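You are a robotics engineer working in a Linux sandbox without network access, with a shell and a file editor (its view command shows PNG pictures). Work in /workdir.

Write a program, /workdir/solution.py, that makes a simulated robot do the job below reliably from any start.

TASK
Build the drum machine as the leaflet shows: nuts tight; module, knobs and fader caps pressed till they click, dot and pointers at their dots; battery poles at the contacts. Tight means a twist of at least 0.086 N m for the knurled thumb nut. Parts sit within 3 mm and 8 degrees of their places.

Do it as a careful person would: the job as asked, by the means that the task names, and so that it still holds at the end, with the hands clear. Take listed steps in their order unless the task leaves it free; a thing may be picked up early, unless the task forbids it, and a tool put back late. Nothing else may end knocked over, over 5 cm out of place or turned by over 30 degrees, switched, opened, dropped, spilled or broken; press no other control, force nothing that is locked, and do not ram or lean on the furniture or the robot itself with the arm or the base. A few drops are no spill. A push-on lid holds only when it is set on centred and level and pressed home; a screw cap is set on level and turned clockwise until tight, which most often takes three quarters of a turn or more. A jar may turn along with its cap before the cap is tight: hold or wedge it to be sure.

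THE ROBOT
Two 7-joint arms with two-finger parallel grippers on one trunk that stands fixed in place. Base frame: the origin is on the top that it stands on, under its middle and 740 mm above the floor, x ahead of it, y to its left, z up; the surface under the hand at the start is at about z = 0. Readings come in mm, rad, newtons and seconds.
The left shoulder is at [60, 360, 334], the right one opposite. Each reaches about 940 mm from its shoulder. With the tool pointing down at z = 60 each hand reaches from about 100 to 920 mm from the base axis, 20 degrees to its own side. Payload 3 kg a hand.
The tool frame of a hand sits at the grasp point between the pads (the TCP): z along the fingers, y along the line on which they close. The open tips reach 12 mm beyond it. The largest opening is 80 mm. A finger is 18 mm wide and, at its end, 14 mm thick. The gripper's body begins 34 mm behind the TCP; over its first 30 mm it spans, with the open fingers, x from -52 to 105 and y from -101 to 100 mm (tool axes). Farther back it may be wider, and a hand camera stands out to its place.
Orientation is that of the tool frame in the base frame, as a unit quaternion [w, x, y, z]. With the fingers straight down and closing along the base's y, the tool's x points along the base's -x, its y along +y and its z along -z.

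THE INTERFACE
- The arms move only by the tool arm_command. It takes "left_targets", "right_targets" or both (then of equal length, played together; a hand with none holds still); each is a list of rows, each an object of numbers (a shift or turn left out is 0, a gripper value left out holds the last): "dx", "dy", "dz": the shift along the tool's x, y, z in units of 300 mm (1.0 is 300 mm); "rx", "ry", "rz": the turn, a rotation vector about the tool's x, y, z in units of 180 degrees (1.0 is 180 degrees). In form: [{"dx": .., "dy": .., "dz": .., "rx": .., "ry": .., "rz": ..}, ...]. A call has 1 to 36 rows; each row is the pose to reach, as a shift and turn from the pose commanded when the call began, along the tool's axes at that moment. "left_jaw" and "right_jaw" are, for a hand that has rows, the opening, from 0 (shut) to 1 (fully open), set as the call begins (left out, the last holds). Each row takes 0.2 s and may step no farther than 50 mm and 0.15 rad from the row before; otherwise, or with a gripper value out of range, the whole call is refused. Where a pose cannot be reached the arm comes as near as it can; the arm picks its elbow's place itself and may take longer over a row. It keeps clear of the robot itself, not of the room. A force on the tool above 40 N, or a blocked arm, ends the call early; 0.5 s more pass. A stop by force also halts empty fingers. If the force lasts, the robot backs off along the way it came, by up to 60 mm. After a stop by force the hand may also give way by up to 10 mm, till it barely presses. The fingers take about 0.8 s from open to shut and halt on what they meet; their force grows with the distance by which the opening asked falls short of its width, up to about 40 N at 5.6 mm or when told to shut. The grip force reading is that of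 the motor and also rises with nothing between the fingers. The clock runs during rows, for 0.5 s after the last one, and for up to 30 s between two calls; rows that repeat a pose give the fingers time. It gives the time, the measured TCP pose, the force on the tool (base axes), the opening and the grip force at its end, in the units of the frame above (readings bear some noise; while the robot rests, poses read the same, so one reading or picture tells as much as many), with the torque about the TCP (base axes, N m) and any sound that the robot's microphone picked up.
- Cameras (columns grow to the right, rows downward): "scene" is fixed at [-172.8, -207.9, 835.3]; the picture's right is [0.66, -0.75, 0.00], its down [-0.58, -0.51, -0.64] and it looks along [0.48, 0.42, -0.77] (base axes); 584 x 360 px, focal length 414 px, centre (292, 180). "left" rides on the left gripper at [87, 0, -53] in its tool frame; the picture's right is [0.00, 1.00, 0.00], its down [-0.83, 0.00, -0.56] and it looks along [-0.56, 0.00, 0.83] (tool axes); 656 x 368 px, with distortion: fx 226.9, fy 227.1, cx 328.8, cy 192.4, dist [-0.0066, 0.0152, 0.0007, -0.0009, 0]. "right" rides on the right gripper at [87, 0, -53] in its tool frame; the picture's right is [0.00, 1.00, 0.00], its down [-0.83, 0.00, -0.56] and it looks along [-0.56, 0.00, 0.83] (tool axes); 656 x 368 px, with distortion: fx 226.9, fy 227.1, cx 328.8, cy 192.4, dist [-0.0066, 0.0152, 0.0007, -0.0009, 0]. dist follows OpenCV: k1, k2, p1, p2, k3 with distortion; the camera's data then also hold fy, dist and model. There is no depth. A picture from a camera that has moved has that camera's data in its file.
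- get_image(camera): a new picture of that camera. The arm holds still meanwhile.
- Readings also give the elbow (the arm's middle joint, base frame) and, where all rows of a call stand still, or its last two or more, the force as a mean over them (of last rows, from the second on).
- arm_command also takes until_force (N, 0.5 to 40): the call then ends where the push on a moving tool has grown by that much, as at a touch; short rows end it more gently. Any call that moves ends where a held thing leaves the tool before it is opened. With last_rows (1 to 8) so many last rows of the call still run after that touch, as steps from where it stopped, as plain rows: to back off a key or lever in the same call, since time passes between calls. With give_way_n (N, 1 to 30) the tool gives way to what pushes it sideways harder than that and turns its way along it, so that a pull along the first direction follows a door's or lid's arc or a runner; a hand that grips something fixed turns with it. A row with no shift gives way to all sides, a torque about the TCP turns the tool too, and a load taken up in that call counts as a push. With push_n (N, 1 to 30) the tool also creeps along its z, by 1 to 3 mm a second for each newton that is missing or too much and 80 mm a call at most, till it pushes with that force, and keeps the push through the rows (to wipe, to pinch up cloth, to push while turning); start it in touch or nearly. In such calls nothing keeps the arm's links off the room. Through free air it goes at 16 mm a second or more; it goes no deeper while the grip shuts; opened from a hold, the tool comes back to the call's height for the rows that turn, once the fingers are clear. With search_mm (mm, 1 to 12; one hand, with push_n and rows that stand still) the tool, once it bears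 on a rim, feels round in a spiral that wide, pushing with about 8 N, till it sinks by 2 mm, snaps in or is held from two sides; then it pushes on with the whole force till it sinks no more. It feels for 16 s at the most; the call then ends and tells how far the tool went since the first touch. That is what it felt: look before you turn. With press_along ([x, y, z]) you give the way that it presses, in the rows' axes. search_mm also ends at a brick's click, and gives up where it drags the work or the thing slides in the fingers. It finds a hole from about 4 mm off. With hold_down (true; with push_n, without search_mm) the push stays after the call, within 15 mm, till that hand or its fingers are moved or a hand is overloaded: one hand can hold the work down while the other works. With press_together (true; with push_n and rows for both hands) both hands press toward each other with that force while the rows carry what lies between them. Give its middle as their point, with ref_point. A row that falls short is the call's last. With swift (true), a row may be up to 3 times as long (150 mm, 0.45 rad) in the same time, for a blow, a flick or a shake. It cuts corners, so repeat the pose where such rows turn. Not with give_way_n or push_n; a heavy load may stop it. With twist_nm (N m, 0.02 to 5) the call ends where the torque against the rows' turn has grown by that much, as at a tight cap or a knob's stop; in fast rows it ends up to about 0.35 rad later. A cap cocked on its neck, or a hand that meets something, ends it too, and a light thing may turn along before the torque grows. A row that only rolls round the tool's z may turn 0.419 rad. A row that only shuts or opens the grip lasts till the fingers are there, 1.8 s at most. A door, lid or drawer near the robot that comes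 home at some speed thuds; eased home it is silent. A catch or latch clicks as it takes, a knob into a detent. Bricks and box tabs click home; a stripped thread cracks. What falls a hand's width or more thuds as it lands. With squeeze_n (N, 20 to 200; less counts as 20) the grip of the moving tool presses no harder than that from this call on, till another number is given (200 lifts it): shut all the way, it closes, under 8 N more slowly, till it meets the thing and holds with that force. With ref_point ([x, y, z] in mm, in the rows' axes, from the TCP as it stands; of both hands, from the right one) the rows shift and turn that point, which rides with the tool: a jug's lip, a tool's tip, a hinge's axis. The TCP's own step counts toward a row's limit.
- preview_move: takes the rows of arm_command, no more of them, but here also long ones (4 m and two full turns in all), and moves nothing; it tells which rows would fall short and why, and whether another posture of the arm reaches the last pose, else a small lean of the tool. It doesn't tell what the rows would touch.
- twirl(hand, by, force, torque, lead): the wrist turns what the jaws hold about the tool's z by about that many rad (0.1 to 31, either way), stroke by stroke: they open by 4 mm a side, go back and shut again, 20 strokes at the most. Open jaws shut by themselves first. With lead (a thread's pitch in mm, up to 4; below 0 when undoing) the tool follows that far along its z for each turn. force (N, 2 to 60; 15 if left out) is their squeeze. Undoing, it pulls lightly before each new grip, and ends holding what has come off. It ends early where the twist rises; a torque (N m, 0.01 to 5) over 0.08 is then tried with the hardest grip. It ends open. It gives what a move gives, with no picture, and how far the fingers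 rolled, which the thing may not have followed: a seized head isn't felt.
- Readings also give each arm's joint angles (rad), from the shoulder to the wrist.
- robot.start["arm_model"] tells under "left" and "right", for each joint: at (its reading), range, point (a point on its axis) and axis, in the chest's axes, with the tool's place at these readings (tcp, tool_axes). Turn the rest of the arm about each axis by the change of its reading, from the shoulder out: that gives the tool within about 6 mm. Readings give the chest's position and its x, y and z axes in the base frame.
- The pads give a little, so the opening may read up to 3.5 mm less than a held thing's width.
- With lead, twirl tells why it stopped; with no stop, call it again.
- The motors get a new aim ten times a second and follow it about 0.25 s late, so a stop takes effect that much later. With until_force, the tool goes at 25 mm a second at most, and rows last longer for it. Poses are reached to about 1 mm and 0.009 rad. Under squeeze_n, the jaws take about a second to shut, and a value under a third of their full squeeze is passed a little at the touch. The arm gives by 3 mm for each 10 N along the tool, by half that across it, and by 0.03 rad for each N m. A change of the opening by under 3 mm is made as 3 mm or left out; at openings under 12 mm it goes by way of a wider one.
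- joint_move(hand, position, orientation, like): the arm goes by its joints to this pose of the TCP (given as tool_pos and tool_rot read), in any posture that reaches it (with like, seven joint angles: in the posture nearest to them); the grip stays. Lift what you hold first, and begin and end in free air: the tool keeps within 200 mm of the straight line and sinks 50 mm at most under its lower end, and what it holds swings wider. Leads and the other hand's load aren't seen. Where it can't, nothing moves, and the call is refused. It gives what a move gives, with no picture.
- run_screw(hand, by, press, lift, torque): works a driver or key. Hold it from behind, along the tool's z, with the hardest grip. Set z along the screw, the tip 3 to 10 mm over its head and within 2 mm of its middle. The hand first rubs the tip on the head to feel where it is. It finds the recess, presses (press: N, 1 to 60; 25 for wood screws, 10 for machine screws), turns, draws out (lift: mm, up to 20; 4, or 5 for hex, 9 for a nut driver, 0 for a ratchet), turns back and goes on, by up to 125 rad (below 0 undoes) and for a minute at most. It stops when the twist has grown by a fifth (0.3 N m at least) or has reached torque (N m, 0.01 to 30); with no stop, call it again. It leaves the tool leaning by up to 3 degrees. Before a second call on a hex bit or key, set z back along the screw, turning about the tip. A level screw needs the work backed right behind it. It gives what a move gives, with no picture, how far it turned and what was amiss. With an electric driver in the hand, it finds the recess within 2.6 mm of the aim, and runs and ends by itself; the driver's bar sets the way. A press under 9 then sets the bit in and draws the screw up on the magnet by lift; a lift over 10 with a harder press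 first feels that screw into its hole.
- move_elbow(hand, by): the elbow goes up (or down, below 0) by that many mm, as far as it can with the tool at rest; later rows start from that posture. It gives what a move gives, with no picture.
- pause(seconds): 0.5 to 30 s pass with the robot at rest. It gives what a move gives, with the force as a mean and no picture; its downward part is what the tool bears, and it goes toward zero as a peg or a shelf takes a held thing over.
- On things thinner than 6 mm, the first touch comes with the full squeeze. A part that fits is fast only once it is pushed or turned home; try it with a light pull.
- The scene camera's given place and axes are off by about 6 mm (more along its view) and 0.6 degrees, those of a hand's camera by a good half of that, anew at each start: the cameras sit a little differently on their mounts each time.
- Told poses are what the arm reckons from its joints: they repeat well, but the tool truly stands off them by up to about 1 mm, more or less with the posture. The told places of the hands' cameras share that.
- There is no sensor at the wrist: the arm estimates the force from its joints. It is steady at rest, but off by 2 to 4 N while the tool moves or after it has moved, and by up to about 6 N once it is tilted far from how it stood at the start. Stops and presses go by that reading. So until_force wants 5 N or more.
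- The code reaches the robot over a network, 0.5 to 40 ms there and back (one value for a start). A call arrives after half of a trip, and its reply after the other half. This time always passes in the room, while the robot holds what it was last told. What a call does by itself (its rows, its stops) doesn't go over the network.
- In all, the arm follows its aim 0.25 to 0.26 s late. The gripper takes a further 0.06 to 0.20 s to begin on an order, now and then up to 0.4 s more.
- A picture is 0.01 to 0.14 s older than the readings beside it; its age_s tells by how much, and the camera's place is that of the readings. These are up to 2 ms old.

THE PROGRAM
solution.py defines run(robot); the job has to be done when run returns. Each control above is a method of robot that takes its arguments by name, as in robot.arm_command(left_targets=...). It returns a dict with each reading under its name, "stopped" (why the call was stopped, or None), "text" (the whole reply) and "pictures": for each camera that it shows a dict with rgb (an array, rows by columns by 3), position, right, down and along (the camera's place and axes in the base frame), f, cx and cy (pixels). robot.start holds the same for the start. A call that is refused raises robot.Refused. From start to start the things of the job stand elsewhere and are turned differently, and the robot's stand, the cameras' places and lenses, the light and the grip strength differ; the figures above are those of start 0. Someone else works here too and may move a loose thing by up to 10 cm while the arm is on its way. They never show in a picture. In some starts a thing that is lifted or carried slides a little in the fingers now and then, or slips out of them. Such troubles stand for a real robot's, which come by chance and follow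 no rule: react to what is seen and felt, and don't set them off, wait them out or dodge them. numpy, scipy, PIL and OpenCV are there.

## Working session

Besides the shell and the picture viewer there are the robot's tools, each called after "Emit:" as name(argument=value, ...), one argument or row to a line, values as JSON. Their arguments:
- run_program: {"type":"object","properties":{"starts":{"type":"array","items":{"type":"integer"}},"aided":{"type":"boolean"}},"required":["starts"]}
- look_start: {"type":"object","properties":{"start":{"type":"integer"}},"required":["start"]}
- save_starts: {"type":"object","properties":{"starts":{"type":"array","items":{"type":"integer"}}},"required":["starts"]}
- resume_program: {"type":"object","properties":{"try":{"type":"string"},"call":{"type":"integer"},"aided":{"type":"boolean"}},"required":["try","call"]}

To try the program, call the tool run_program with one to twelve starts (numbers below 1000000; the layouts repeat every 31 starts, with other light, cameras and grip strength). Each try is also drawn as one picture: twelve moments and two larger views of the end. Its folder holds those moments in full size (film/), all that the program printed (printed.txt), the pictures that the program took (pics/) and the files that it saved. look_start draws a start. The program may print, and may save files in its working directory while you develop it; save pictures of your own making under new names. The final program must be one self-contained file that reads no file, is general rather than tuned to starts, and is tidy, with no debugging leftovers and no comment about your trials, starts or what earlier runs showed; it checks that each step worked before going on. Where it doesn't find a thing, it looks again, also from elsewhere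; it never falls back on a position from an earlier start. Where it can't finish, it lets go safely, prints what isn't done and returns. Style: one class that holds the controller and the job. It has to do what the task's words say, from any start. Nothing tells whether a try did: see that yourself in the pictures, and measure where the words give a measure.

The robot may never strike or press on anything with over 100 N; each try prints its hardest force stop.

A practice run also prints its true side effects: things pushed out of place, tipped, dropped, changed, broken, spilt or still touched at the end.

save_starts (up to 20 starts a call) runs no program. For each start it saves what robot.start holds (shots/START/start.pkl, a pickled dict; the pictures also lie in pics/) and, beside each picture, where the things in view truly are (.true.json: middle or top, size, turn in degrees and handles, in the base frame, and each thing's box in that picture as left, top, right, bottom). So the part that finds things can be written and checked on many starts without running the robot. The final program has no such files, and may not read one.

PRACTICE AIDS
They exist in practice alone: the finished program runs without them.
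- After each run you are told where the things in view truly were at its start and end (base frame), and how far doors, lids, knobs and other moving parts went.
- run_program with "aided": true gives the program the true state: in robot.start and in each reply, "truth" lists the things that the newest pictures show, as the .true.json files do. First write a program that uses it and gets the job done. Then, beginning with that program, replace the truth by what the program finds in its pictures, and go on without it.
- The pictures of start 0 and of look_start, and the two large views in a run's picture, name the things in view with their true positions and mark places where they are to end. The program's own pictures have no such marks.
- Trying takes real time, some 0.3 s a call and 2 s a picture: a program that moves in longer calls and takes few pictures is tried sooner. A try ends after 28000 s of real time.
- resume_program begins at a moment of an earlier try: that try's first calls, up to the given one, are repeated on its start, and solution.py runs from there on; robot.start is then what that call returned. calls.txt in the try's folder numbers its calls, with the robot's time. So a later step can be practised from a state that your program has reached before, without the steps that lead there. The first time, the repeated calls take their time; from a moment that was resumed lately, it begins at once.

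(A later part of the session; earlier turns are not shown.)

```bash
cd /workdir && cat dev/base.py dev/xlib.py dev/e16.py lg.sh tmp/off.py tmp/t24.py tmp/all.sh; ls dev
```

```text
import pickle, time, traceback
np.set_printoptions(precision=2, suppress=True, linewidth=220)


class Spy:
    def __init__(self, robot):
        self.inner = robot

    def __getattr__(self, name):
        return getattr(self.inner, name)

    def get_image(self, **k):
        self.last = self.inner.get_image(**k)
        return self.last


class Dev(DrumMachineBuilder):
    def __init__(self, robot):
        self.f = open('log.txt', 'w'); self.pics = []; self.tag = ''; self.t0 = time.time(); self.ncall = 0
        self.truth = robot.start.get('truth')
        super().__init__(Spy(robot))

    def log(self, *a):
        print(*a, file=self.f, flush=True)

    def show(self, pose):
        tilt = np.degrees(np.arccos(np.clip(abs(pose[2, 2]), 0, 1)))
        return f"{pose[:3, 3]} y{self._yaw(pose):.1f} t{tilt:.1f}"

    def _call(self, control, **arguments):
        t = time.time()
        hand = arguments.get('hand') or ('left' if 'left_targets' in arguments else 'right')
        opts = {k: (len(v) if k.endswith('targets') else (round(v * 80, 1) if k.endswith('jaw') else v)) for k, v in arguments.items() if k not in ('hand', 'orientation', 'like', 'position')}
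        try:
            r = super()._call(control, **arguments)
        except self.Trouble as e:
            self.log('   REFUSED', control, opts, e); raise
        self.ncall += 1
        extra = ' | '.join(l for l in r['text'].split('\n') if not l.startswith(('left_', 'right_', 'chest', 'clock', 'left joints', 'right joints', 'truth')))
        self.log(f"  #{self.ncall} {control[:5]} {hand[0]} {opts} -> {self.show(self._tool(hand))} F{r[hand+'_force']} T{r[hand+'_torque']} w{r[hand+'_width']} g{r[hand+'_grip_force']} q{self._joints(hand)} t{r['clock']:.0f} r{time.time()-t:.1f}", ('STOP ' + str(r['stopped'])) if r['stopped'] else '', extra)
        return r

    def _snap(self, camera):
        view = super()._snap(camera)
        self.ncall += 1
        self.truth = self.robot.last.get('truth')
        keep = SimpleNamespace(**vars(view)); keep.rgb = self.robot.last['pictures'][camera]['rgb']; keep.tag = self.tag; keep.truth = self.truth
        keep.mount = self.mount[camera].copy(); keep.case = self.case
        keep.joints = {h: self._joints(h) for h in HANDS}; keep.tools = {h: self._tool(h) for h in HANDS}
        view.index = keep.index = len(self.pics)
        self.log(f"  #{self.ncall} pic {len(self.pics)} {camera} {self.tag}")
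        self.pics.append(keep)
        return view

    def save(self):
        pickle.dump(self.pics, open('pics.pkl', 'wb'))

    def main(self):
        self.build()


def run(robot):
    job = JOB(robot)
    try:
        job.main()
    except Exception:
        job.log(traceback.format_exc()); print(traceback.format_exc()[-600:])
    finally:
        job.log('real time', round(time.time() - job.t0), 'cpu', round(time.process_time()), 'calls', job.ncall)
        job.save()


JOB = Dev


PL = np.eye(6)[[0, 1, 5]]
XY = np.eye(6)[[0, 1]]


class X(Dev):
    def go(self, hand, pose):
        qs = self._solve(hand, pose)
        cost = self._strain(hand, qs) + 0.05 * np.abs(qs - self._joints(hand)).sum(1)
        return self._swing(hand, pose, qs[cost.argmin()])

    def true(self, name, k=0):
        t = [t for t in self.truth if name in t['name']][k]
        return self._pose(t['centre'][0], t['centre'][1], 0, t['yaw'])

    def logtruth(self, *names):
        for t in self.truth or []:
            if any(n in t['name'] for n in names):
                self.log('    TRUTH', t['name'], t['centre'], t['yaw'], t['tilt'], t['foot_top_z'])

    def pic(self, hand, tag):
        self.tag = tag
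        return self._snap(hand)

    def calib(self, hand, case, yaws):
        E = self._board_edges(); shots = []
        for yaw, z in yaws:
            self.go(hand, self._down(case[0, 3], case[1, 3], z, yaw))
            v = self.pic(hand, 'calib'); shots.append((v, v.rgb[..., 0].copy(), lambda p: E, self._finger_mask(v)))
        f = self._fit(shots, case, PL, [8, 6, 4, 3, 2, 2], np.zeros(6))
        self.mount[hand], self.case = f.mount, f.pose
        self.log('CAL', hand, self.show(f.pose), f.mount.tolist(), f.share)

    def fitpart(self, v, kind, pose, free=PL, reaches=(5, 3, 2)):
        g = self._fit([self._part_shot(v, kind)], pose, free, reaches)
        self.log('FIT', kind, self.show(g.pose), g.matched, round(g.share, 2))
        return g.pose

    def fitcase(self, v, hide=()):
        g = self._fit(self._case_shots(v, hide), self.case, PL, [4, 2, 2])
        self.log('FIT case', self.show(g.pose), g.matched, round(g.share, 2))
        return g.pose

    def known5(self):
        self.mount['left'] = np.array([2.3, 0.55, -3.6, -0.12, -0.08, 0.06]); self.mount['right'] = np.array([-2.06, 0.26, -2.13, 0.26, 0.27, -0.21]); self.case = self._pose(311.0, 30.2, 0, -90.15)

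    def grab(self, h, kind, p, width, tip, gyaw=0, free=PL, squeeze=None):
        p0 = p
        self.go(h, p @ self._down(0, 0, 120, gyaw))
        self._line(h, p @ self._down(0, 0, 55, gyaw), opening=min(80, width + 20))
        p = self.fitpart(self.pic(h, kind + ' hover'), kind, p, free)
        self._line(h, p @ self._down(0, 0, TIP + tip, gyaw))
        self.pic(h, kind + ' before grip')
        self._jaws(h, 0, **({'squeeze_n': squeeze} if squeeze else {}))
        v = self.pic(h, kind + ' gripped')
        held = np.linalg.inv(self._tool(h)) @ p; held[1, 3] = 0
        self._line(h, self._shifted(self.aim[h], z=80))
        if self.state[h + '_width'] < 2: raise self.Trouble('lost')
        self.pic(h, kind + ' lifted')
        return held

    def bring(self, h, kind, held, tgt, z):
        r = self.go(h, self._shifted(tgt @ np.linalg.inv(held), z=60))
        if r['stopped']: raise self.Trouble('lost')
        self._line(h, self._shifted(tgt @ np.linalg.inv(held), z=z + 10))
        self.pic(h, kind + ' over seat')
        self._line(h, self._shifted(tgt @ np.linalg.inv(held), z=z))
        self.log('  err', self._between(tgt, self._tool(h) @ held))

    def steps(self, h, held, tgt, n, dz=2, fmax=12):
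        for k in range(n):
            r = self._line(h, self._shifted(self.aim[h], z=-dz), rest=2)
            self.log('  err', self._between(tgt, self._tool(h) @ held))
            if r['stopped'] or r[h + '_force'][2] > fmax: break

    def fetch(self, h, kind, name, p, width, tip, tgt, z, gyaw=0, free=PL, sym=360, **k):
        for _ in range(3):
            try:
                held = self.grab(h, kind, p, width, tip, gyaw, free, **k)
                self.bring(h, kind, held, tgt, z)
                return held
            except self.Trouble:
                self._line(h, self._shifted(self.aim[h], z=60), opening=80)
                self.pic(h, 'lost')
                ts = [t for t in self.truth if name in t['name']]
                t = min(ts, key=lambda t: np.hypot(*(np.array(t['centre'][:2]) - self._tool(h)[:2, 3])))
                self.log('LOST', t)
                y0 = self._yaw(p)
                p = self._pose(*t['centre'][:2], 0, y0 if sym == 0 else y0 + (t['yaw'] - y0 + sym / 2) % sym - sym / 2)

    def preview(self, h, pose):
        tw = self._between(self.aim[h], pose).reshape(2, 3) @ self.aim[h][:3, :3] / [[300.], [180.]]
        t = time.time()
        r = self.robot.preview_move(**{h + '_targets': [dict(zip(("dx", "dy", "dz", "rx", "ry", "rz"), tw.ravel().tolist()))]})
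        self.log('PREVIEW', h, self.show(pose), r['text'][-230:].split('(row 1:')[-1], round(time.time() - t, 1))


class E(X):
    def _fit(self, shots, pose, freedoms, reaches, mount=None, **k):
        f = super()._fit(shots, pose, freedoms, reaches, mount, **k)
        if mount is not None: self.log('CAL', len(shots), self.show(f.pose), f.mount, f.matched, round(f.share, 2))
        return f

    def _calibrate(self, hand, views):
        self.tag = 'calib'
        super()._calibrate(hand, views)

    def main(self):
        self.tag = 'survey'
        self._survey()
        self.logtruth('case')
        pickle.dump(dict(mount=self.mount, case=self.case, loose=self.loose, solid=self.solid, distances=self.distances.astype(np.float16), wall=self.wall, table_tint=self.table_tint), open('world.pkl', 'wb'))
        self.log('LOOSE', len(self.loose), [(p.kind, p.colour, round(p.score, 1)) for p in self.loose])


JOB = E
#!/bin/bash
# last (or given) run's log without joints/torques
d=$(ls -d /workdir/runs/${1:-}*_* | tail -1); echo $d
sed -E "s/ q\[[^]]*\]//; s/'(left|right)_targets': /n/; s/'(left|right)_jaw'/jaw/; s/arm_c //; s/ r[0-9]+\.[0-9]//; s/; the commanded pose is now the measured one//g" $d/log.txt
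import sys,pickle,numpy as np,cv2
sys.path.insert(0,'/workdir/tmp')
from types import SimpleNamespace as NS
from core import *
from mont import mont
np.set_printoptions(precision=2, suppress=True, linewidth=220)
def builder(start=5,cls=DrumMachineBuilder):
    st=pickle.load(open(f'/workdir/shots/{start}/start.pkl','rb'))
    return cls(NS(start=st))
def blur(v):
    w=NS(**vars(v)); w.raw=v.rgb; w.rgb=cv2.GaussianBlur(v.rgb.astype(np.float32),(0,0),.6); w.light=cv2.GaussianBlur((v.rgb.astype(np.float32)/255)**2.2,(0,0),.6); return w
def views(run):
    import glob
    d=glob.glob(f'/workdir/runs/{int(run):03d}_*')[0]
    return [blur(v) for v in pickle.load(open(d+'/pics.pkl','rb'))]
def oldview(p):
    T=np.eye(4); T[:3,3],T[:3,:3]=p[p['cam']+'_pose']
    return blur(NS(camera=p['cam'],rgb=p['rgb'],centre=np.array(p['position'],float),axes=np.stack([p['right'],p['down'],p['along']],1),focal=np.array([p['f'],p.get('fy',p['f'])]),middle=np.array([p['cx'],p['cy']]),dist=np.array(p.get('dist',np.zeros(5))),tool=T,width=p[p['cam']+'_w'],tag=p['tag']))
def gam(im,g=0.65): return (255*(np.clip(im,0,255)/255.)**g).astype(np.uint8)
def crop(b,v,centre,half=40,s=5,pts=(),g=.65,mount=None):
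    u=b._project(v,centre,mount); x0,y0=u-half
    M=np.array([[s,0,-x0*s],[0,s,-y0*s]],float)
    im=np.ascontiguousarray(gam(cv2.warpAffine(v.raw,M,(int(2*half*s),)*2,flags=cv2.INTER_CUBIC),g)[...,::-1])
    for P,col in pts:
        for q in (b._project(v,P,mount) if P.shape[1]==3 else P): cv2.circle(im,(int(round((q[0]-x0)*s)),int(round((q[1]-y0)*s))),1,col,-1)
    return im
def ortho(b,v,pose,box,s=4,z=0,g=.65):
    x0,x1,y0,y1=box
    X,Y=np.meshgrid(x0+(np.arange(int((x1-x0)*s))+.5)/s,y1-(np.arange(int((y1-y0)*s))+.5)/s)
    uv=b._project(v,b._apply(pose,np.stack([X,Y,np.full_like(X,z)],-1))).astype(np.float32)
    return np.ascontiguousarray(gam(cv2.remap(v.raw,uv[...,0],uv[...,1],cv2.INTER_CUBIC),g)[...,::-1])
def sh(b,p): return f"{p[:3,3]} y{b._yaw(p):.2f} t{np.degrees(np.arccos(min(1,abs(p[2,2])))):.1f}"
def sviews(run,s):
    return [blur(v) for v in pickle.load(open(f'/workdir/runs/{int(run):03d}_start{s}/pics.pkl','rb'))]
import glob
def world(s):
    d=sorted(glob.glob(f'/workdir/runs/0[23][07-9]_start{s}/world.pkl'))[-1]
    b=builder(s); vars(b).update(pickle.load(open(d,'rb'))); b.distances=b.distances.astype(np.float32)
    V=[blur(v) for v in pickle.load(open(d.replace('world','pics'),'rb'))]
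    b.state=dict(b.state)
    for h in HANDS: b.state[h+'_joint angles']=(b._rest_posture(h,b.case.pose[:3,3])*b.arms[h].signs).tolist()
    return b,V
import os
_world=world
def world(s,fresh=False):
    b,V=_world(s); f=f'/workdir/tmp/map{s}.pkl'
    if fresh or not os.path.exists(f):
        b.solid[:]=True; b._carve(V[:-4]); pickle.dump((np.packbits(b.solid),b.distances.astype(np.float16)),open(f,'wb'))
    so,d=pickle.load(open(f,'rb')); b.solid=np.unpackbits(so)[:b.solid.size].reshape(b.solid.shape)>0; b.distances=d.astype(np.float32)
    return b,V
from off import *
import time
class P(DrumMachineBuilder):
    def setq(self,h,q): self.state[h+'_joint angles']=(q*self.arms[h].signs).tolist()
    def _travel(self,goal):
        try: r=self._route(goal.hand,goal.joints)
        except self.Trouble:
            h=goal.hand; q=self._joints(h); f=lambda l:f"rob {l.robot:.0f} room {l.room:.0f} tame {l.tame}"
            self.note+=f"\n      from {sh(self,self._chain(h,q).tool[0])} {q} {f(self._leg(h,q,q))}\n      to {sh(self,goal.pose)} {goal.joints} {f(self._leg(h,goal.joints,goal.joints))}\n      direct {f(self._leg(h,q,goal.joints))} other {self._joints(self._other(h))} held {bool(self.held[h])}\n   "
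            raise
        self.parked.discard(goal.hand); self.setq(goal.hand,goal.joints)
        self.note+=f" [{goal.hand[0]}{len(r)}{'r' if min(l.robot for _,l in r)<SWING_GAP else ''}{'' if min(l.tools[:,2,2].max() for _,l in r)<-.97 else ' tilt%d'%np.degrees(np.arccos(-max(l.tools[:,2,2].max() for _,l in r)))}]"
    def take(self,pick):
        h=pick.hand; self._take_over(h,pick.pose[:3,3]); self._travel(pick)
        self.loose=[p for p in self.loose if p is not pick.part]; self.held[h]=NS(thing=pick.part,pose=np.linalg.inv(pick.grip)); self.state[h+'_width']=pick.opening-12
def run(s,verbose):
    b,V=world(s); b.__class__=P; b.parked=set(HANDS); t0=time.process_time(); out=[]
    for p in b.loose:
        if p.kind=='plate': p.colour='cream'
    for step in STEPS:
        b.note=''; flag=False
        parts=[p for p in b.loose if b._sort(p)==b._sort(step)]
        try:
            if not parts: raise b.Trouble('no part')
            seatings={h:b._seatings(h,step) for h in HANDS}
            if not any(seatings.values()): raise b.Trouble('no seating')
            plan=b._plan(parts,step,seatings)
            if not plan:
                flag=True
                r=b._relay_plan(parts,step,seatings)
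                if not r: raise b.Trouble('no relay '+str([p.pose[:2,3] for p in parts]))
                b.note+=f" RELAY {r.pick.hand} {sh(b,r.pick.part.pose)} grip {sh(b,r.pick.grip)} -> {sh(b,r.spot)}"
                b.take(r.pick); b._take_over(r.pick.hand,r.spot[:3,3]); b._travel(r.drop); b.held[r.pick.hand]=None; r.pick.part.pose=r.spot; b.loose.append(r.pick.part)
                plan=b._plan(parts,step,seatings)
            h=plan.pick.hand
            b.take(plan.pick); b._take_over(h,plan.seating.pose[:3,3]); b._travel(plan.seating); b.held[h]=None; b.done.append(step)
            b.note+=f" {h} cost {plan.cost:.1f} pick {plan.pick.pose[:2,3].round()} q5 {plan.pick.joints[4]:.1f}->{plan.seating.joints[4]:.1f}"+(f" stroke {b._stroke(h,plan.seating.joints)}" if step.kind=='nut' else '')
            flag|=plan.cost>9 or max(abs(plan.pick.joints[4]),abs(plan.seating.joints[4]))>.7 or any(c in b.note for c in ('4]','5]','4r','5r','6]','6r'))
        except b.Trouble as e:
            b.note+=' TROUBLE '+str(e); flag=True; b.held=dict.fromkeys(HANDS)
        out.append(h[0] if 'TROUBLE' not in b.note else '!')
        if flag or verbose: print('  ',s,step.kind,step.colour,b.note)
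    print(s,''.join(out),'case',sh(b,b.case.pose),'cpu',round(time.process_time()-t0))
for s in sys.argv[2:]: run(int(s),int(sys.argv[1]))
#!/bin/bash
cd /workdir/tmp; export OPENBLAS_NUM_THREADS=1
a=(); b=(); k=0; for s in "$@"; do if ((k++ % 2)); then b+=($s); else a+=($s); fi; done
(python3 t24.py 0 ${a[@]} > o1.txt 2>&1 & python3 t24.py 0 ${b[@]} > o2.txt 2>&1; wait)
cat o1.txt o2.txt | sed 's/np.int64//g; s/ t0.0//g; s/  */ /g; s/\.[0-9]* /. /g; s/ -\?0\. \?\]/]/g; s/grip \[[^]]*\]/grip/; s/\. / /g' | cut -c1-200
base.py
e1.py
e10.py
e11.py
e12.py
e13.py
e14.py
e15.py
e16.py
e17.py
e2.py
e3.py
e4.py
e5.py
e6.py
e7.py
e8.py
e9.py
xlib.py
```

View /workdir/start0/pics/000_scene.png

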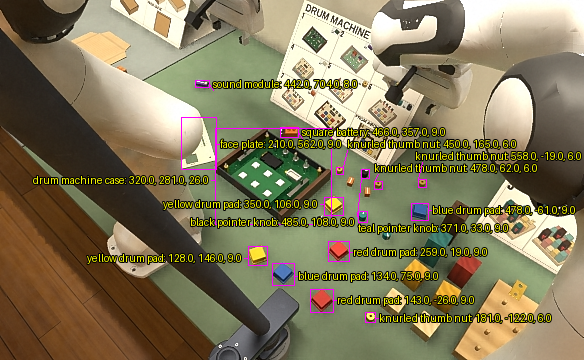

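```bash
cd /workdir && cat dev/e13.py dev/e14.py; ./lg.sh 024 | cut -c1-210 | sed -n 1,200p | grep -n -A7 "push_n" | head -70
```

```text
class E(X):
    def tol(self, h, held, tgt, z0, z1, errs):
        for e in errs:
            t = tgt @ self._pose(*e)
            self._line(h, self._shifted(t @ np.linalg.inv(held), z=z0))
            self.log('TOL', e, 'err', self._between(tgt, self._tool(h) @ held))
            self._line(h, self._shifted(t @ np.linalg.inv(held), z=z1), step=2, rest=2)
            self.log('   -> err', self._between(tgt, self._tool(h) @ held))
            self._line(h, self._shifted(t @ np.linalg.inv(held), z=z0))

    def roll(self, h, deg, opening, wait, dz=0, **k):
        n = int(np.ceil(abs(deg) / 23.5)); a = self.aim[h]
        return self._play(h, [a] * wait + [self._twisted(a, np.array([0, 0, dz, 0, 0, deg * (i + 1) / n])) for i in range(n)], opening, **k)

    def main(self):
        self.known5(); h = 'right'
        self.case = self._pose(310.7, 29.4, 0, -90.15)
        self._line(h, self._shifted(self.aim[h], z=40))
        p = self._pose(315, -161, 0, 180)
        tgt = self.case @ self._pose(92, -75, 43.5, 270)
        held = self.fetch(h, 'nut', 'nut', p, 17.4, 3, tgt, 8, free=XY, sym=0)
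        self._line(h, self._shifted(tgt @ np.linalg.inv(held), z=-1), step=3, rest=2)
        lo, hi = self.arms[h].limits[6] + [0.25, -0.25]
        def see():
            self.pic(h, 'nut'); self.log('   TRUTH', [(t['centre'], t['yaw'], t['foot_top_z']) for t in self.truth if ('nut' in t['name'] and t['centre'][2] > 20 and t['centre'][0] < 300)])
        def tw(**k):
            self._call('twirl', hand=h, **k); self.aim[h] = self._tool(h); see()
        for k in range(8):
            r = self.roll(h, -np.degrees(hi - self._joints(h)[6]), 0, 2 if k else 0)
            see()
            self.roll(h, np.degrees(self._joints(h)[6] - lo) - (100 if k in (1, 7) else 0), 26, 1)
            if k == 0: self._line(h, self._shifted(self.aim[h], z=-3.5))
            if k == 1: tw(by=0.8, torque=0.12, force=40, lead=0.8)
        for t in (0.12, 0.16, 0.2, 0.3):
            tw(by=0.8, torque=t, force=40, lead=0.8)
        self._line(h, self._shifted(self.aim[h], z=50))
        p = self._pose(481, 4, 0, 19)
        tgt = self.case @ self._pose(18, 68, 40)
        held = self.fetch(h, 'knob', 'knob', p, 18.3, 5, tgt, 15, gyaw=180, free=XY, sym=360)
        q = self.fitpart(self.pic(h, 'knob near'), 'plate', self.case @ self._pose(0, 0, 36))
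        tgt = q @ self._pose(18, 68, 4)
        self.tol(h, held, tgt, 14, 8, [(1.2, 0), (0, 1.2), (-1.2, 0), (2, 0), (0, -2), (0, 0, 0, 20)])
        self._line(h, self._shifted(tgt @ self._pose(0, 0, 0, 20) @ np.linalg.inv(held), z=3), step=3)
        self._play(h, [self.aim[h]] * 10, push_n=24); self.pic(h, 'k'); self.logtruth('knob')
        self._line(h, self._twisted(self.aim[h], np.array([0, 0, 9, 0, 0, -20.]))); self.pic(h, 'k'); self.logtruth('knob')
        self._jaws(h, 26)
        self._line(h, self._shifted(self.aim[h], z=60))
        p = self._pose(423, -154, 0, -64 + 180)
        tgt = q @ self._pose(87, 12, 4, 180)
        held = self.fetch(h, 'cap', 'cap', p, 13, 3, tgt, 12, gyaw=0, sym=180)
        self.tol(h, held, tgt, 11, 5, [(1.2, 0), (0, 1.2), (-1.2, 0), (0, -1.2), (2, 0), (0, -2), (0, 2)])
        self.pic(h, 'cap')


JOB = E


class E(X):
    def look(self, h, x, y):
        best = None
        for yaw in range(-180, 180, 30):
            p = self._down(0, 0, 0, yaw, 30); p[:3, 3] = np.array([x, y, 440.]) - p[:3, :3] @ [87, 0, -53]
            qs = self._solve(h, p)
            if len(qs):
                c = self._strain(h, qs) + 0.1 * np.abs(qs - self._joints(h)).sum(1)
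                if best is None or c.min() < best[0]: best = c.min(), p, qs[c.argmin()]
        try:
            self._swing(h, best[1], best[2])
        except self.Trouble:
            return
        self.pic(h, 'survey')

    def main(self):
        self.log(time.time())
        for c in ('scene', 'left', 'right'): self.pic(c, 'start')
        for h in HANDS: self._line(h, self._shifted(self.aim[h], z=380 - self.aim[h][2, 3]))
        self.look('left', 330, 620)
        for x, y in ((280, -130), (600, -140), (600, -470), (330, -620)): self.look('right', x, y)
        self.pic('scene', 'survey')
        for x, y in ((600, 470), (600, 140), (280, 130)): self.look('left', x, y)
        self.log(time.time())


JOB = E
116:  #85 r {'push_n': 24, n10} -> [378.2  10.9  57.3] y109.7 t0.2 F[-8.9, -3.8, 25.3] T[-0.1, 0.17, -0.16] w17.7 g31.9 t563  heard: snap
117-  #86 pic 24 right k
118-    TRUTH black pointer knob [378.0, 11.0, 49.0] -97.0 2 [40.0, 57.0]
119-    TRUTH black pointer knob [461.0, -60.0, 9.0] -101.0 0 [0.0, 17.0]
120-  #87 r {n4} -> [378.2   9.2  57.1] y90.3 t0.1 F[-0.2, -2.8, -1.5] T[0.1, -0.01, 0.24] w17.9 g31.8 t564  
121-  #88 pic 25 right k
122-    TRUTH black pointer knob [378.0, 11.0, 49.0] -98.0 0 [40.0, 57.0]
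123-    TRUTH black pointer knob [461.0, -60.0, 9.0] -101.0 0 [0.0, 17.0]
```

```bash
cd /workdir && cat dev/e12.py; ./lg.sh 022 | cut -c1-200 | tail -42
```

```text
class E(X):
    def tol(self, h, held, tgt, z0, z1, errs):
        for e in errs:
            t = tgt @ self._pose(*e)
            self._line(h, self._shifted(t @ np.linalg.inv(held), z=z0))
            self.log('TOL', e, 'err', self._between(tgt, self._tool(h) @ held))
            self._line(h, self._shifted(t @ np.linalg.inv(held), z=z1), step=2, rest=2)
            self.log('   -> err', self._between(tgt, self._tool(h) @ held))
            self._line(h, self._shifted(t @ np.linalg.inv(held), z=z0))

    def roll(self, h, deg, opening, wait, dz=0, **k):
        n = int(np.ceil(abs(deg) / 23.5)); a = self.aim[h]
        return self._play(h, [a] * wait + [self._twisted(a, np.array([0, 0, dz, 0, 0, deg * (i + 1) / n])) for i in range(n)], opening, **k)

    def main(self):
        self.known5(); h = 'right'
        self.case = self._pose(310.7, 29.4, 0, -90.15)
        self._line(h, self._shifted(self.aim[h], z=40))
        p = self._pose(315, -161, 0, 180)
        tgt = self.case @ self._pose(92, -75, 43.5, 270)
        held = self.fetch(h, 'nut', 'nut', p, 17.4, 3, tgt, 8, free=XY, sym=0)
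        self._line(h, self._shifted(tgt @ np.linalg.inv(held), 1.5, 1.2, 8))
        self._line(h, self._shifted(self.aim[h], z=-3))
        self._play(h, [self.aim[h]] * 3, push_n=8, search_mm=3)
        self.log('   -> err', self._between(tgt, self._tool(h) @ held))
        self.pic(h, 'nut'); self.logtruth('nut', 'case')
        stops = 0
        for k in range(12):
            q7 = self._joints(h)[6]
            lo, hi = self.arms[h].limits[6] + [0.25, -0.25]
            r = self.roll(h, -np.degrees(hi - q7), 0, 2 if k else 0, twist_nm=0.1)
            self.pic(h, 'nut'); self.log('   TRUTH', [(t['centre'], t['yaw'], t['foot_top_z']) for t in self.truth if ('nut' in t['name'] and t['centre'][2] > 20 and t['centre'][0] < 300)])
            stops += bool(r['stopped'])
            if k == 0: self.aim[h] = self._tool(h)
            self.roll(h, np.degrees(self._joints(h)[6] - lo), 26, 1, dz=54.5 - self.aim[h][2, 3] if k < 2 else 0)
        self._line(h, self._shifted(self.aim[h], z=50))
        p = self._pose(481, 4, 0, 19)
        tgt = self.case @ self._pose(18, 68, 40)
        held = self.fetch(h, 'knob', 'knob', p, 18.3, 5, tgt, 15, gyaw=180, free=XY, sym=360)
        q = self.fitpart(self.pic(h, 'knob near'), 'plate', self.case @ self._pose(0, 0, 36))
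        tgt = q @ self._pose(18, 68, 4)
        self.tol(h, held, tgt, 14, 8, [(1.2, 0), (0, 1.2), (-1.2, 0), (2, 0), (0, -2), (0, 0, 0, 20)])
        self._line(h, self._shifted(tgt @ self._pose(0, 0, 0, 20) @ np.linalg.inv(held), z=3), step=3)
        self._play(h, [self.aim[h]] * 10, push_n=24); self.pic(h, 'k'); self.logtruth('knob')
        self._line(h, self._twisted(self.aim[h], np.array([0, 0, 9, 0, 0, -20.]))); self.pic(h, 'k'); self.logtruth('knob')
        self._jaws(h, 26)
        self._line(h, self._shifted(self.aim[h], z=60))
        p = self._pose(423, -154, 0, -64 + 180)
        tgt = q @ self._pose(87, 12, 4, 180)
        held = self.fetch(h, 'cap', 'cap', p, 13, 3, tgt, 12, gyaw=0, sym=180)
        self.tol(h, held, tgt, 11, 5, [(1.2, 0), (0, 1.2), (-1.2, 0), (0, -1.2), (2, 0), (0, -2), (0, 2)])
        self.pic(h, 'cap')


JOB = E
  #67 r {n13} -> [235.2 -61.7  54.8] y-82.9 t0.2 F[0.3, -0.6, -0.8] T[-0.03, 0.11, 0.01] w26.7 g0.1 t516  
q7 -3.396 -3.39774 1.82694
  #68 r {n17, jaw: 0.0} -> [234.2 -62.6  53.8] y-23.0 t0.3 F[-1.0, -2.9, 0.4] T[-0.12, 0.08, -0.19] w17.0 g32.0 t520  
  #69 pause r {'seconds': 0.5} -> [234.2 -62.6  53.8] y-22.8 t0.4 F[-1.5, -2.8, 0.4] T[0.08, 0.07, -0.2] w17.0 g31.9 t522  
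  #70 r {n1, jaw: 26.0} -> [235.2 -61.9  53.8] y-22.8 t0.4 F[1.7, -0.3, 0.2] T[-0.08, 0.16, -0.16] w26.0 g0.0 t523  
  #71 pause r {'seconds': 0.5} -> [235.2 -61.9  53.8] y-22.8 t0.4 F[1.6, -0.1, 0.2] T[-0.09, 0.16, -0.16] w26.0 g0.1 t524  
  #72 pic 10 right nut
TORQUE -0.04 [([311.0, 29.0, 26.0], -90.0, [0.0, 52.0]), ([236.0, -63.0, 46.0], -178.0, [40.0, 52.0])]
  #73 r {n13} -> [235.2 -62.7  54.3] y-82.8 t0.4 F[0.5, -1.0, -0.6] T[-0.02, 0.07, -0.1] w26.0 g0.0 t527  
q7 -3.398 -3.39774 1.82694
  #74 r {n17, jaw: 0.0} -> [234.3 -62.6  53.6] y-23.2 t0.3 F[-1.0, -3.4, 0.8] T[0.04, 0.09, -0.19] w17.0 g32.3 t531  
  #75 pause r {'seconds': 0.5} -> [234.3 -62.7  53.6] y-23.2 t0.3 F[-1.5, -3.2, 0.9] T[0.04, 0.13, -0.18] w17.0 g31.9 t532  
  #76 r {n1, jaw: 26.0} -> [234.9 -61.7  54.5] y-22.7 t0.3 F[1.2, -0.9, 1.2] T[-0.02, 0.11, -0.16] w26.0 g0.1 t534  
  #77 pause r {'seconds': 0.5} -> [234.9 -61.7  54.5] y-22.7 t0.3 F[1.1, -0.9, 1.1] T[-0.02, 0.11, -0.16] w26.0 g0.1 t535  
  #78 pic 11 right nut
TORQUE -0.02 [([310.0, 29.0, 26.0], -90.0, [0.0, 52.0]), ([235.0, -63.0, 45.0], -118.0, [39.0, 51.0])]
  #79 r {n13} -> [235.4 -62.2  54.3] y-82.9 t0.5 F[1.2, -1.4, -0.2] T[0.06, 0.1, -0.06] w26.0 g0.1 t538  
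q7 -3.367 -3.39774 1.82694
  #80 r {n17, jaw: 0.0} -> [235.4 -63.   54. ] y-21.3 t0.3 F[1.6, -3.6, -0.4] T[0.05, 0.05, -0.04] w16.6 g32.3 t542  
  #81 pause r {'seconds': 0.5} -> [235.4 -62.9  54. ] y-21.3 t0.2 F[1.1, -4.3, -0.4] T[0.05, -0.01, 0.02] w16.6 g32.4 t544  
  #82 r {n1, jaw: 26.0} -> [235.3 -61.8  54.8] y-21.4 t0.2 F[0.4, 0.6, -0.4] T[-0.13, 0.02, -0.03] w26.7 g0.1 t544  
  #83 pause r {'seconds': 0.5} -> [235.2 -61.9  54.7] y-21.3 t0.2 F[0.5, 0.5, -0.4] T[-0.12, 0.02, -0.03] w26.7 g0.0 t546  
  #84 pic 12 right nut
TORQUE 0.05 [([310.0, 29.0, 26.0], -90.0, [0.0, 52.0]), ([235.0, -62.0, 45.0], 52.0, [39.0, 51.0])]
  #85 r {n13} -> [235.7 -62.3  54.1] y-81.1 t0.2 F[0.6, -1.2, 0.5] T[0.05, 0.09, -0.15] w26.7 g0.2 t549  
q7 -3.431 -3.39774 1.82694
  #86 r {n17, jaw: 0.0} -> [235.5 -62.9  53.7] y-23.1 t0.1 F[2.6, -3.5, 0.0] T[-0.01, 0.08, 0.07] w16.8 g31.9 t553  
  #87 pause r {'seconds': 0.5} -> [235.5 -62.9  53.7] y-23.1 t0.3 F[1.4, -3.7, -0.1] T[0.03, 0.05, 0.01] w16.6 g31.9 t554  
  #88 r {n1, jaw: 26.0} -> [235.3 -61.6  54.9] y-23.1 t0.3 F[1.0, -1.1, 0.1] T[0.08, 0.08, -0.06] w26.7 g0.0 t555  
  #89 pause r {'seconds': 0.5} -> [235.3 -61.7  54.8] y-23.1 t0.3 F[0.9, -1.0, 0.2] T[0.06, 0.08, -0.06] w26.7 g0.1 t556  
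  #90 pic 13 right nut
TORQUE 0.07 [([310.0, 29.0, 26.0], -90.0, [0.0, 52.0]), ([235.0, -62.0, 45.0], 51.0, [39.0, 51.0])]
  #91 r {n13} -> [234.9 -61.9  54.4] y-83.1 t0.4 F[0.1, 0.1, -0.4] T[-0.07, 0.02, -0.21] w26.7 g0.0 t559  
q7 -3.356 -3.39774 1.82694
  #92 r {n17, jaw: 0.0} -> [235.4 -62.9  53.6] y-20.7 t0.2 F[1.4, -3.9, -1.0] T[-0.08, 0.07, 0.03] w16.8 g32.5 t564  
  #93 pause r {'seconds': 0.5} -> [235.5 -62.9  53.7] y-20.9 t0.2 F[1.5, -4.5, -0.9] T[-0.21, 0.12, 0.07] w16.6 g31.7 t565  
  #94 r {n1, jaw: 26.0} -> [235.4 -61.5  54.9] y-20.4 t0.3 F[1.1, -1.8, -1.3] T[0.02, 0.08, -0.04] w26.7 g0.1 t566  
  #95 pause r {'seconds': 0.5} -> [235.4 -61.6  54.8] y-20.4 t0.3 F[1.3, -1.9, -1.4] T[0.03, 0.1, -0.04] w26.7 g0.1 t567  
  #96 pic 14 right nut
TORQUE 0.11 [([310.0, 29.0, 26.0], -90.0, [0.0, 52.0]), ([235.0, -62.0, 45.0], 50.0, [39.0, 51.0])]
  #97 r {n13} -> [235.  -61.8  54.5] y-80.8 t0.6 F[0.2, -1.3, 0.9] T[0.06, -0.01, -0.12] w26.7 g0.0 t570  
real time 310 cpu 1 calls 97
```

```bash
cd /workdir && for r in 020 021; do ./lg.sh $r | cut -c1-190 | grep -A5 "push_n" | grep -v TRUTH | head -24; done; ./lg.sh 024 | grep -A1 twirl | cut -c1-420 | grep -v "pic " | head -8
```

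```text
  #25 r {'push_n': 10, n10} -> [378.5  11.6  58.3] y90.2 t0.4 F[-2.6, -4.3, 9.8] T[0.04, 0.04, 0.03] w18.2 g32.1 t450  
  err [-0.5  -0.18  1.2  -0.12  0.01  0.2 ]
  #26 r {'push_n': 15, n10} -> [378.6  11.6  58.2] y90.2 t0.3 F[-3.8, -6.0, 14.8] T[0.03, 0.07, 0.02] w18.2 g32.1 t452  
  err [-0.43 -0.16  1.1  -0.04  0.09  0.2 ]
  #27 r {'push_n': 20, n10} -> [378.5  11.5  57.1] y90.2 t0.3 F[-5.0, -7.6, 20.2] T[0.02, 0.14, 0.03] w18.2 g32.6 t455  heard: snap
  err [-0.53 -0.26  0.   -0.04  0.09  0.2 ]
  #28 pic 7 right knob pressed
  #29 r {n1, jaw: 26.0} -> [378.5  11.5  57. ] y90.2 t0.3 F[0.5, -1.0, -0.5] T[0.09, 0.07, 0.03] w26.2 g0.1 t456  
--
  #55 r {'push_n': 10, n10} -> [322.1 -57.4  54.5] y89.8 t0.2 F[-3.2, -5.9, 10.2] T[-0.08, 0.0, 0.03] w12.7 g32.2 t479  heard: snap
  err [-0.71 -0.44 -0.3  -0.1   0.1   0.13]
  #56 pic 16 right cap pressed
  #57 r {n1, jaw: 22.0} -> [322.  -57.5  54.4] y89.9 t0.0 F[0.5, -1.3, 0.5] T[-0.02, 0.07, -0.09] w22.8 g0.1 t480  
  #58 r {n2} -> [322.6 -57.3  92. ] y89.9 t0.0 F[1.7, -0.5, -0.7] T[-0.08, 0.11, -0.03] w22.8 g0.1 t481  
  #23 twirl r {'by': 0.8, 'torque': 0.12, 'force': 40, 'lead': 0.8} -> [235.  -61.5  53.5] y77.2 t0.2 F[0.6, -1.2, 0.6] T[0.07, -0.1, -0.06] w28.3 g0.0 t456  fingers rolled: 0.803 | strokes: 1
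--
  #43 twirl r {'by': 0.8, 'torque': 0.12, 'force': 40, 'lead': 0.8} -> [234.8 -61.1  53.3] y86.9 t0.2 F[0.0, -1.0, -0.2] T[-0.01, -0.02, -0.11] w28.1 g0.1 t502  fingers rolled: 0.803 | strokes: 1
--
  #45 twirl r {'by': 0.8, 'torque': 0.16, 'force': 40, 'lead': 0.8} -> [235.1 -61.4  53.2] y41.1 t0.1 F[0.9, -1.0, -0.8] T[-0.02, 0.1, -0.12] w28.1 g0.2 t508  fingers rolled: 0.803 | strokes: 1
--
  #47 twirl r {'by': 0.8, 'torque': 0.2, 'force': 40, 'lead': 0.8} -> [235.3 -62.   53.3] y-4.7 t0.4 F[1.0, -0.1, -0.5] T[0.0, 0.16, -0.21] w28.1 g0.2 t514  fingers rolled: 0.803 | strokes: 1
--
```

```bash
cd /workdir && ./lg.sh 024 | sed -n 18,75p | grep -v " pic " | cut -c1-170 | grep -E "TRUTH|twirl" ; grep -h twirl runs/019*/log.txt runs/020*/log.txt | sed -E "s/ q\[[^]]*\]//" | cut -c1-330
```

```text
   TRUTH [([235.0, -62.0, 49.0], -135.0, [43.0, 55.0])]
   TRUTH [([235.0, -62.0, 49.0], -35.0, [43.0, 55.0])]
  #23 twirl r {'by': 0.8, 'torque': 0.12, 'force': 40, 'lead': 0.8} -> [235.  -61.5  53.5] y77.2 t0.2 F[0.6, -1.2, 0.6] T[0.07, -0.1, -0.06] w28.3 g0.0 t456  fingers roll
   TRUTH [([235.0, -62.0, 49.0], -81.0, [43.0, 55.0])]
   TRUTH [([235.0, -61.0, 48.0], 149.0, [42.0, 54.0])]
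   TRUTH [([235.0, -62.0, 48.0], -106.0, [42.0, 54.0])]
   TRUTH [([235.0, -62.0, 47.0], -2.0, [41.0, 53.0])]
   TRUTH [([235.0, -62.0, 47.0], 98.0, [41.0, 53.0])]
   TRUTH [([235.0, -62.0, 46.0], -161.0, [40.0, 52.0])]
   TRUTH [([235.0, -62.0, 45.0], -60.0, [39.0, 51.0])]
  #43 twirl r {'by': 0.8, 'torque': 0.12, 'force': 40, 'lead': 0.8} -> [234.8 -61.1  53.3] y86.9 t0.2 F[0.0, -1.0, -0.2] T[-0.01, -0.02, -0.11] w28.1 g0.1 t502  fingers r
   TRUTH [([235.0, -62.0, 45.0], -106.0, [39.0, 51.0])]
  #45 twirl r {'by': 0.8, 'torque': 0.16, 'force': 40, 'lead': 0.8} -> [235.1 -61.4  53.2] y41.1 t0.1 F[0.9, -1.0, -0.8] T[-0.02, 0.1, -0.12] w28.1 g0.2 t508  fingers rol
   TRUTH [([235.0, -62.0, 45.0], -151.0, [39.0, 51.0])]
  #47 twirl r {'by': 0.8, 'torque': 0.2, 'force': 40, 'lead': 0.8} -> [235.3 -62.   53.3] y-4.7 t0.4 F[1.0, -0.1, -0.5] T[0.0, 0.16, -0.21] w28.1 g0.2 t514  fingers rolle
   TRUTH [([235.0, -62.0, 45.0], 163.0, [39.0, 51.0])]
  #49 twirl r {'by': 0.8, 'torque': 0.3, 'force': 40, 'lead': 0.8} -> [235.  -61.5  54.2] y-50.4 t0.2 F[-0.1, -2.4, -1.0] T[0.17, 0.05, -0.08] w28.1 g0.1 t520  fingers ro
   TRUTH [([235.0, -62.0, 45.0], 117.0, [39.0, 51.0])]
  #28 twirl r {'by': 31, 'torque': 0.13, 'lead': 0.8} -> [385.6 -62.3  57.6] y-100.7 t0.5 F[1.0, 0.3, 0.2] T[-0.03, 0.04, -0.08] w27.8 g0.1 t330 r123.3  fingers rolled: 19.024 | strokes: 7
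  #29 pic 10 right nut twirled
  #30 twirl r {'by': 31, 'torque': 0.13, 'lead': 0.8} -> [385.3 -62.   57.6] y-100.9 t0.7 F[0.4, -0.7, -0.8] T[0.03, 0.08, 0.0] w27.6 g0.0 t390 r133.0  fingers rolled: 15.708 | strokes: 6
  #31 pic 11 right nut twirled
  #32 twirl r {'by': 31, 'torque': 0.13, 'lead': 0.8} -> [384.9 -62.6  57.7] y62.0 t0.4 F[-0.2, -0.1, 0.6] T[-0.02, 0.02, -0.12] w26.9 g0.0 t422 r47.1 STOP the twist at the wrist rose to the torque asked for fingers rolled: 3.211 | strokes: 4 | stopped: the twist at the wrist rose to the torque asked for
  #33 pic 12 right nut twirled
```

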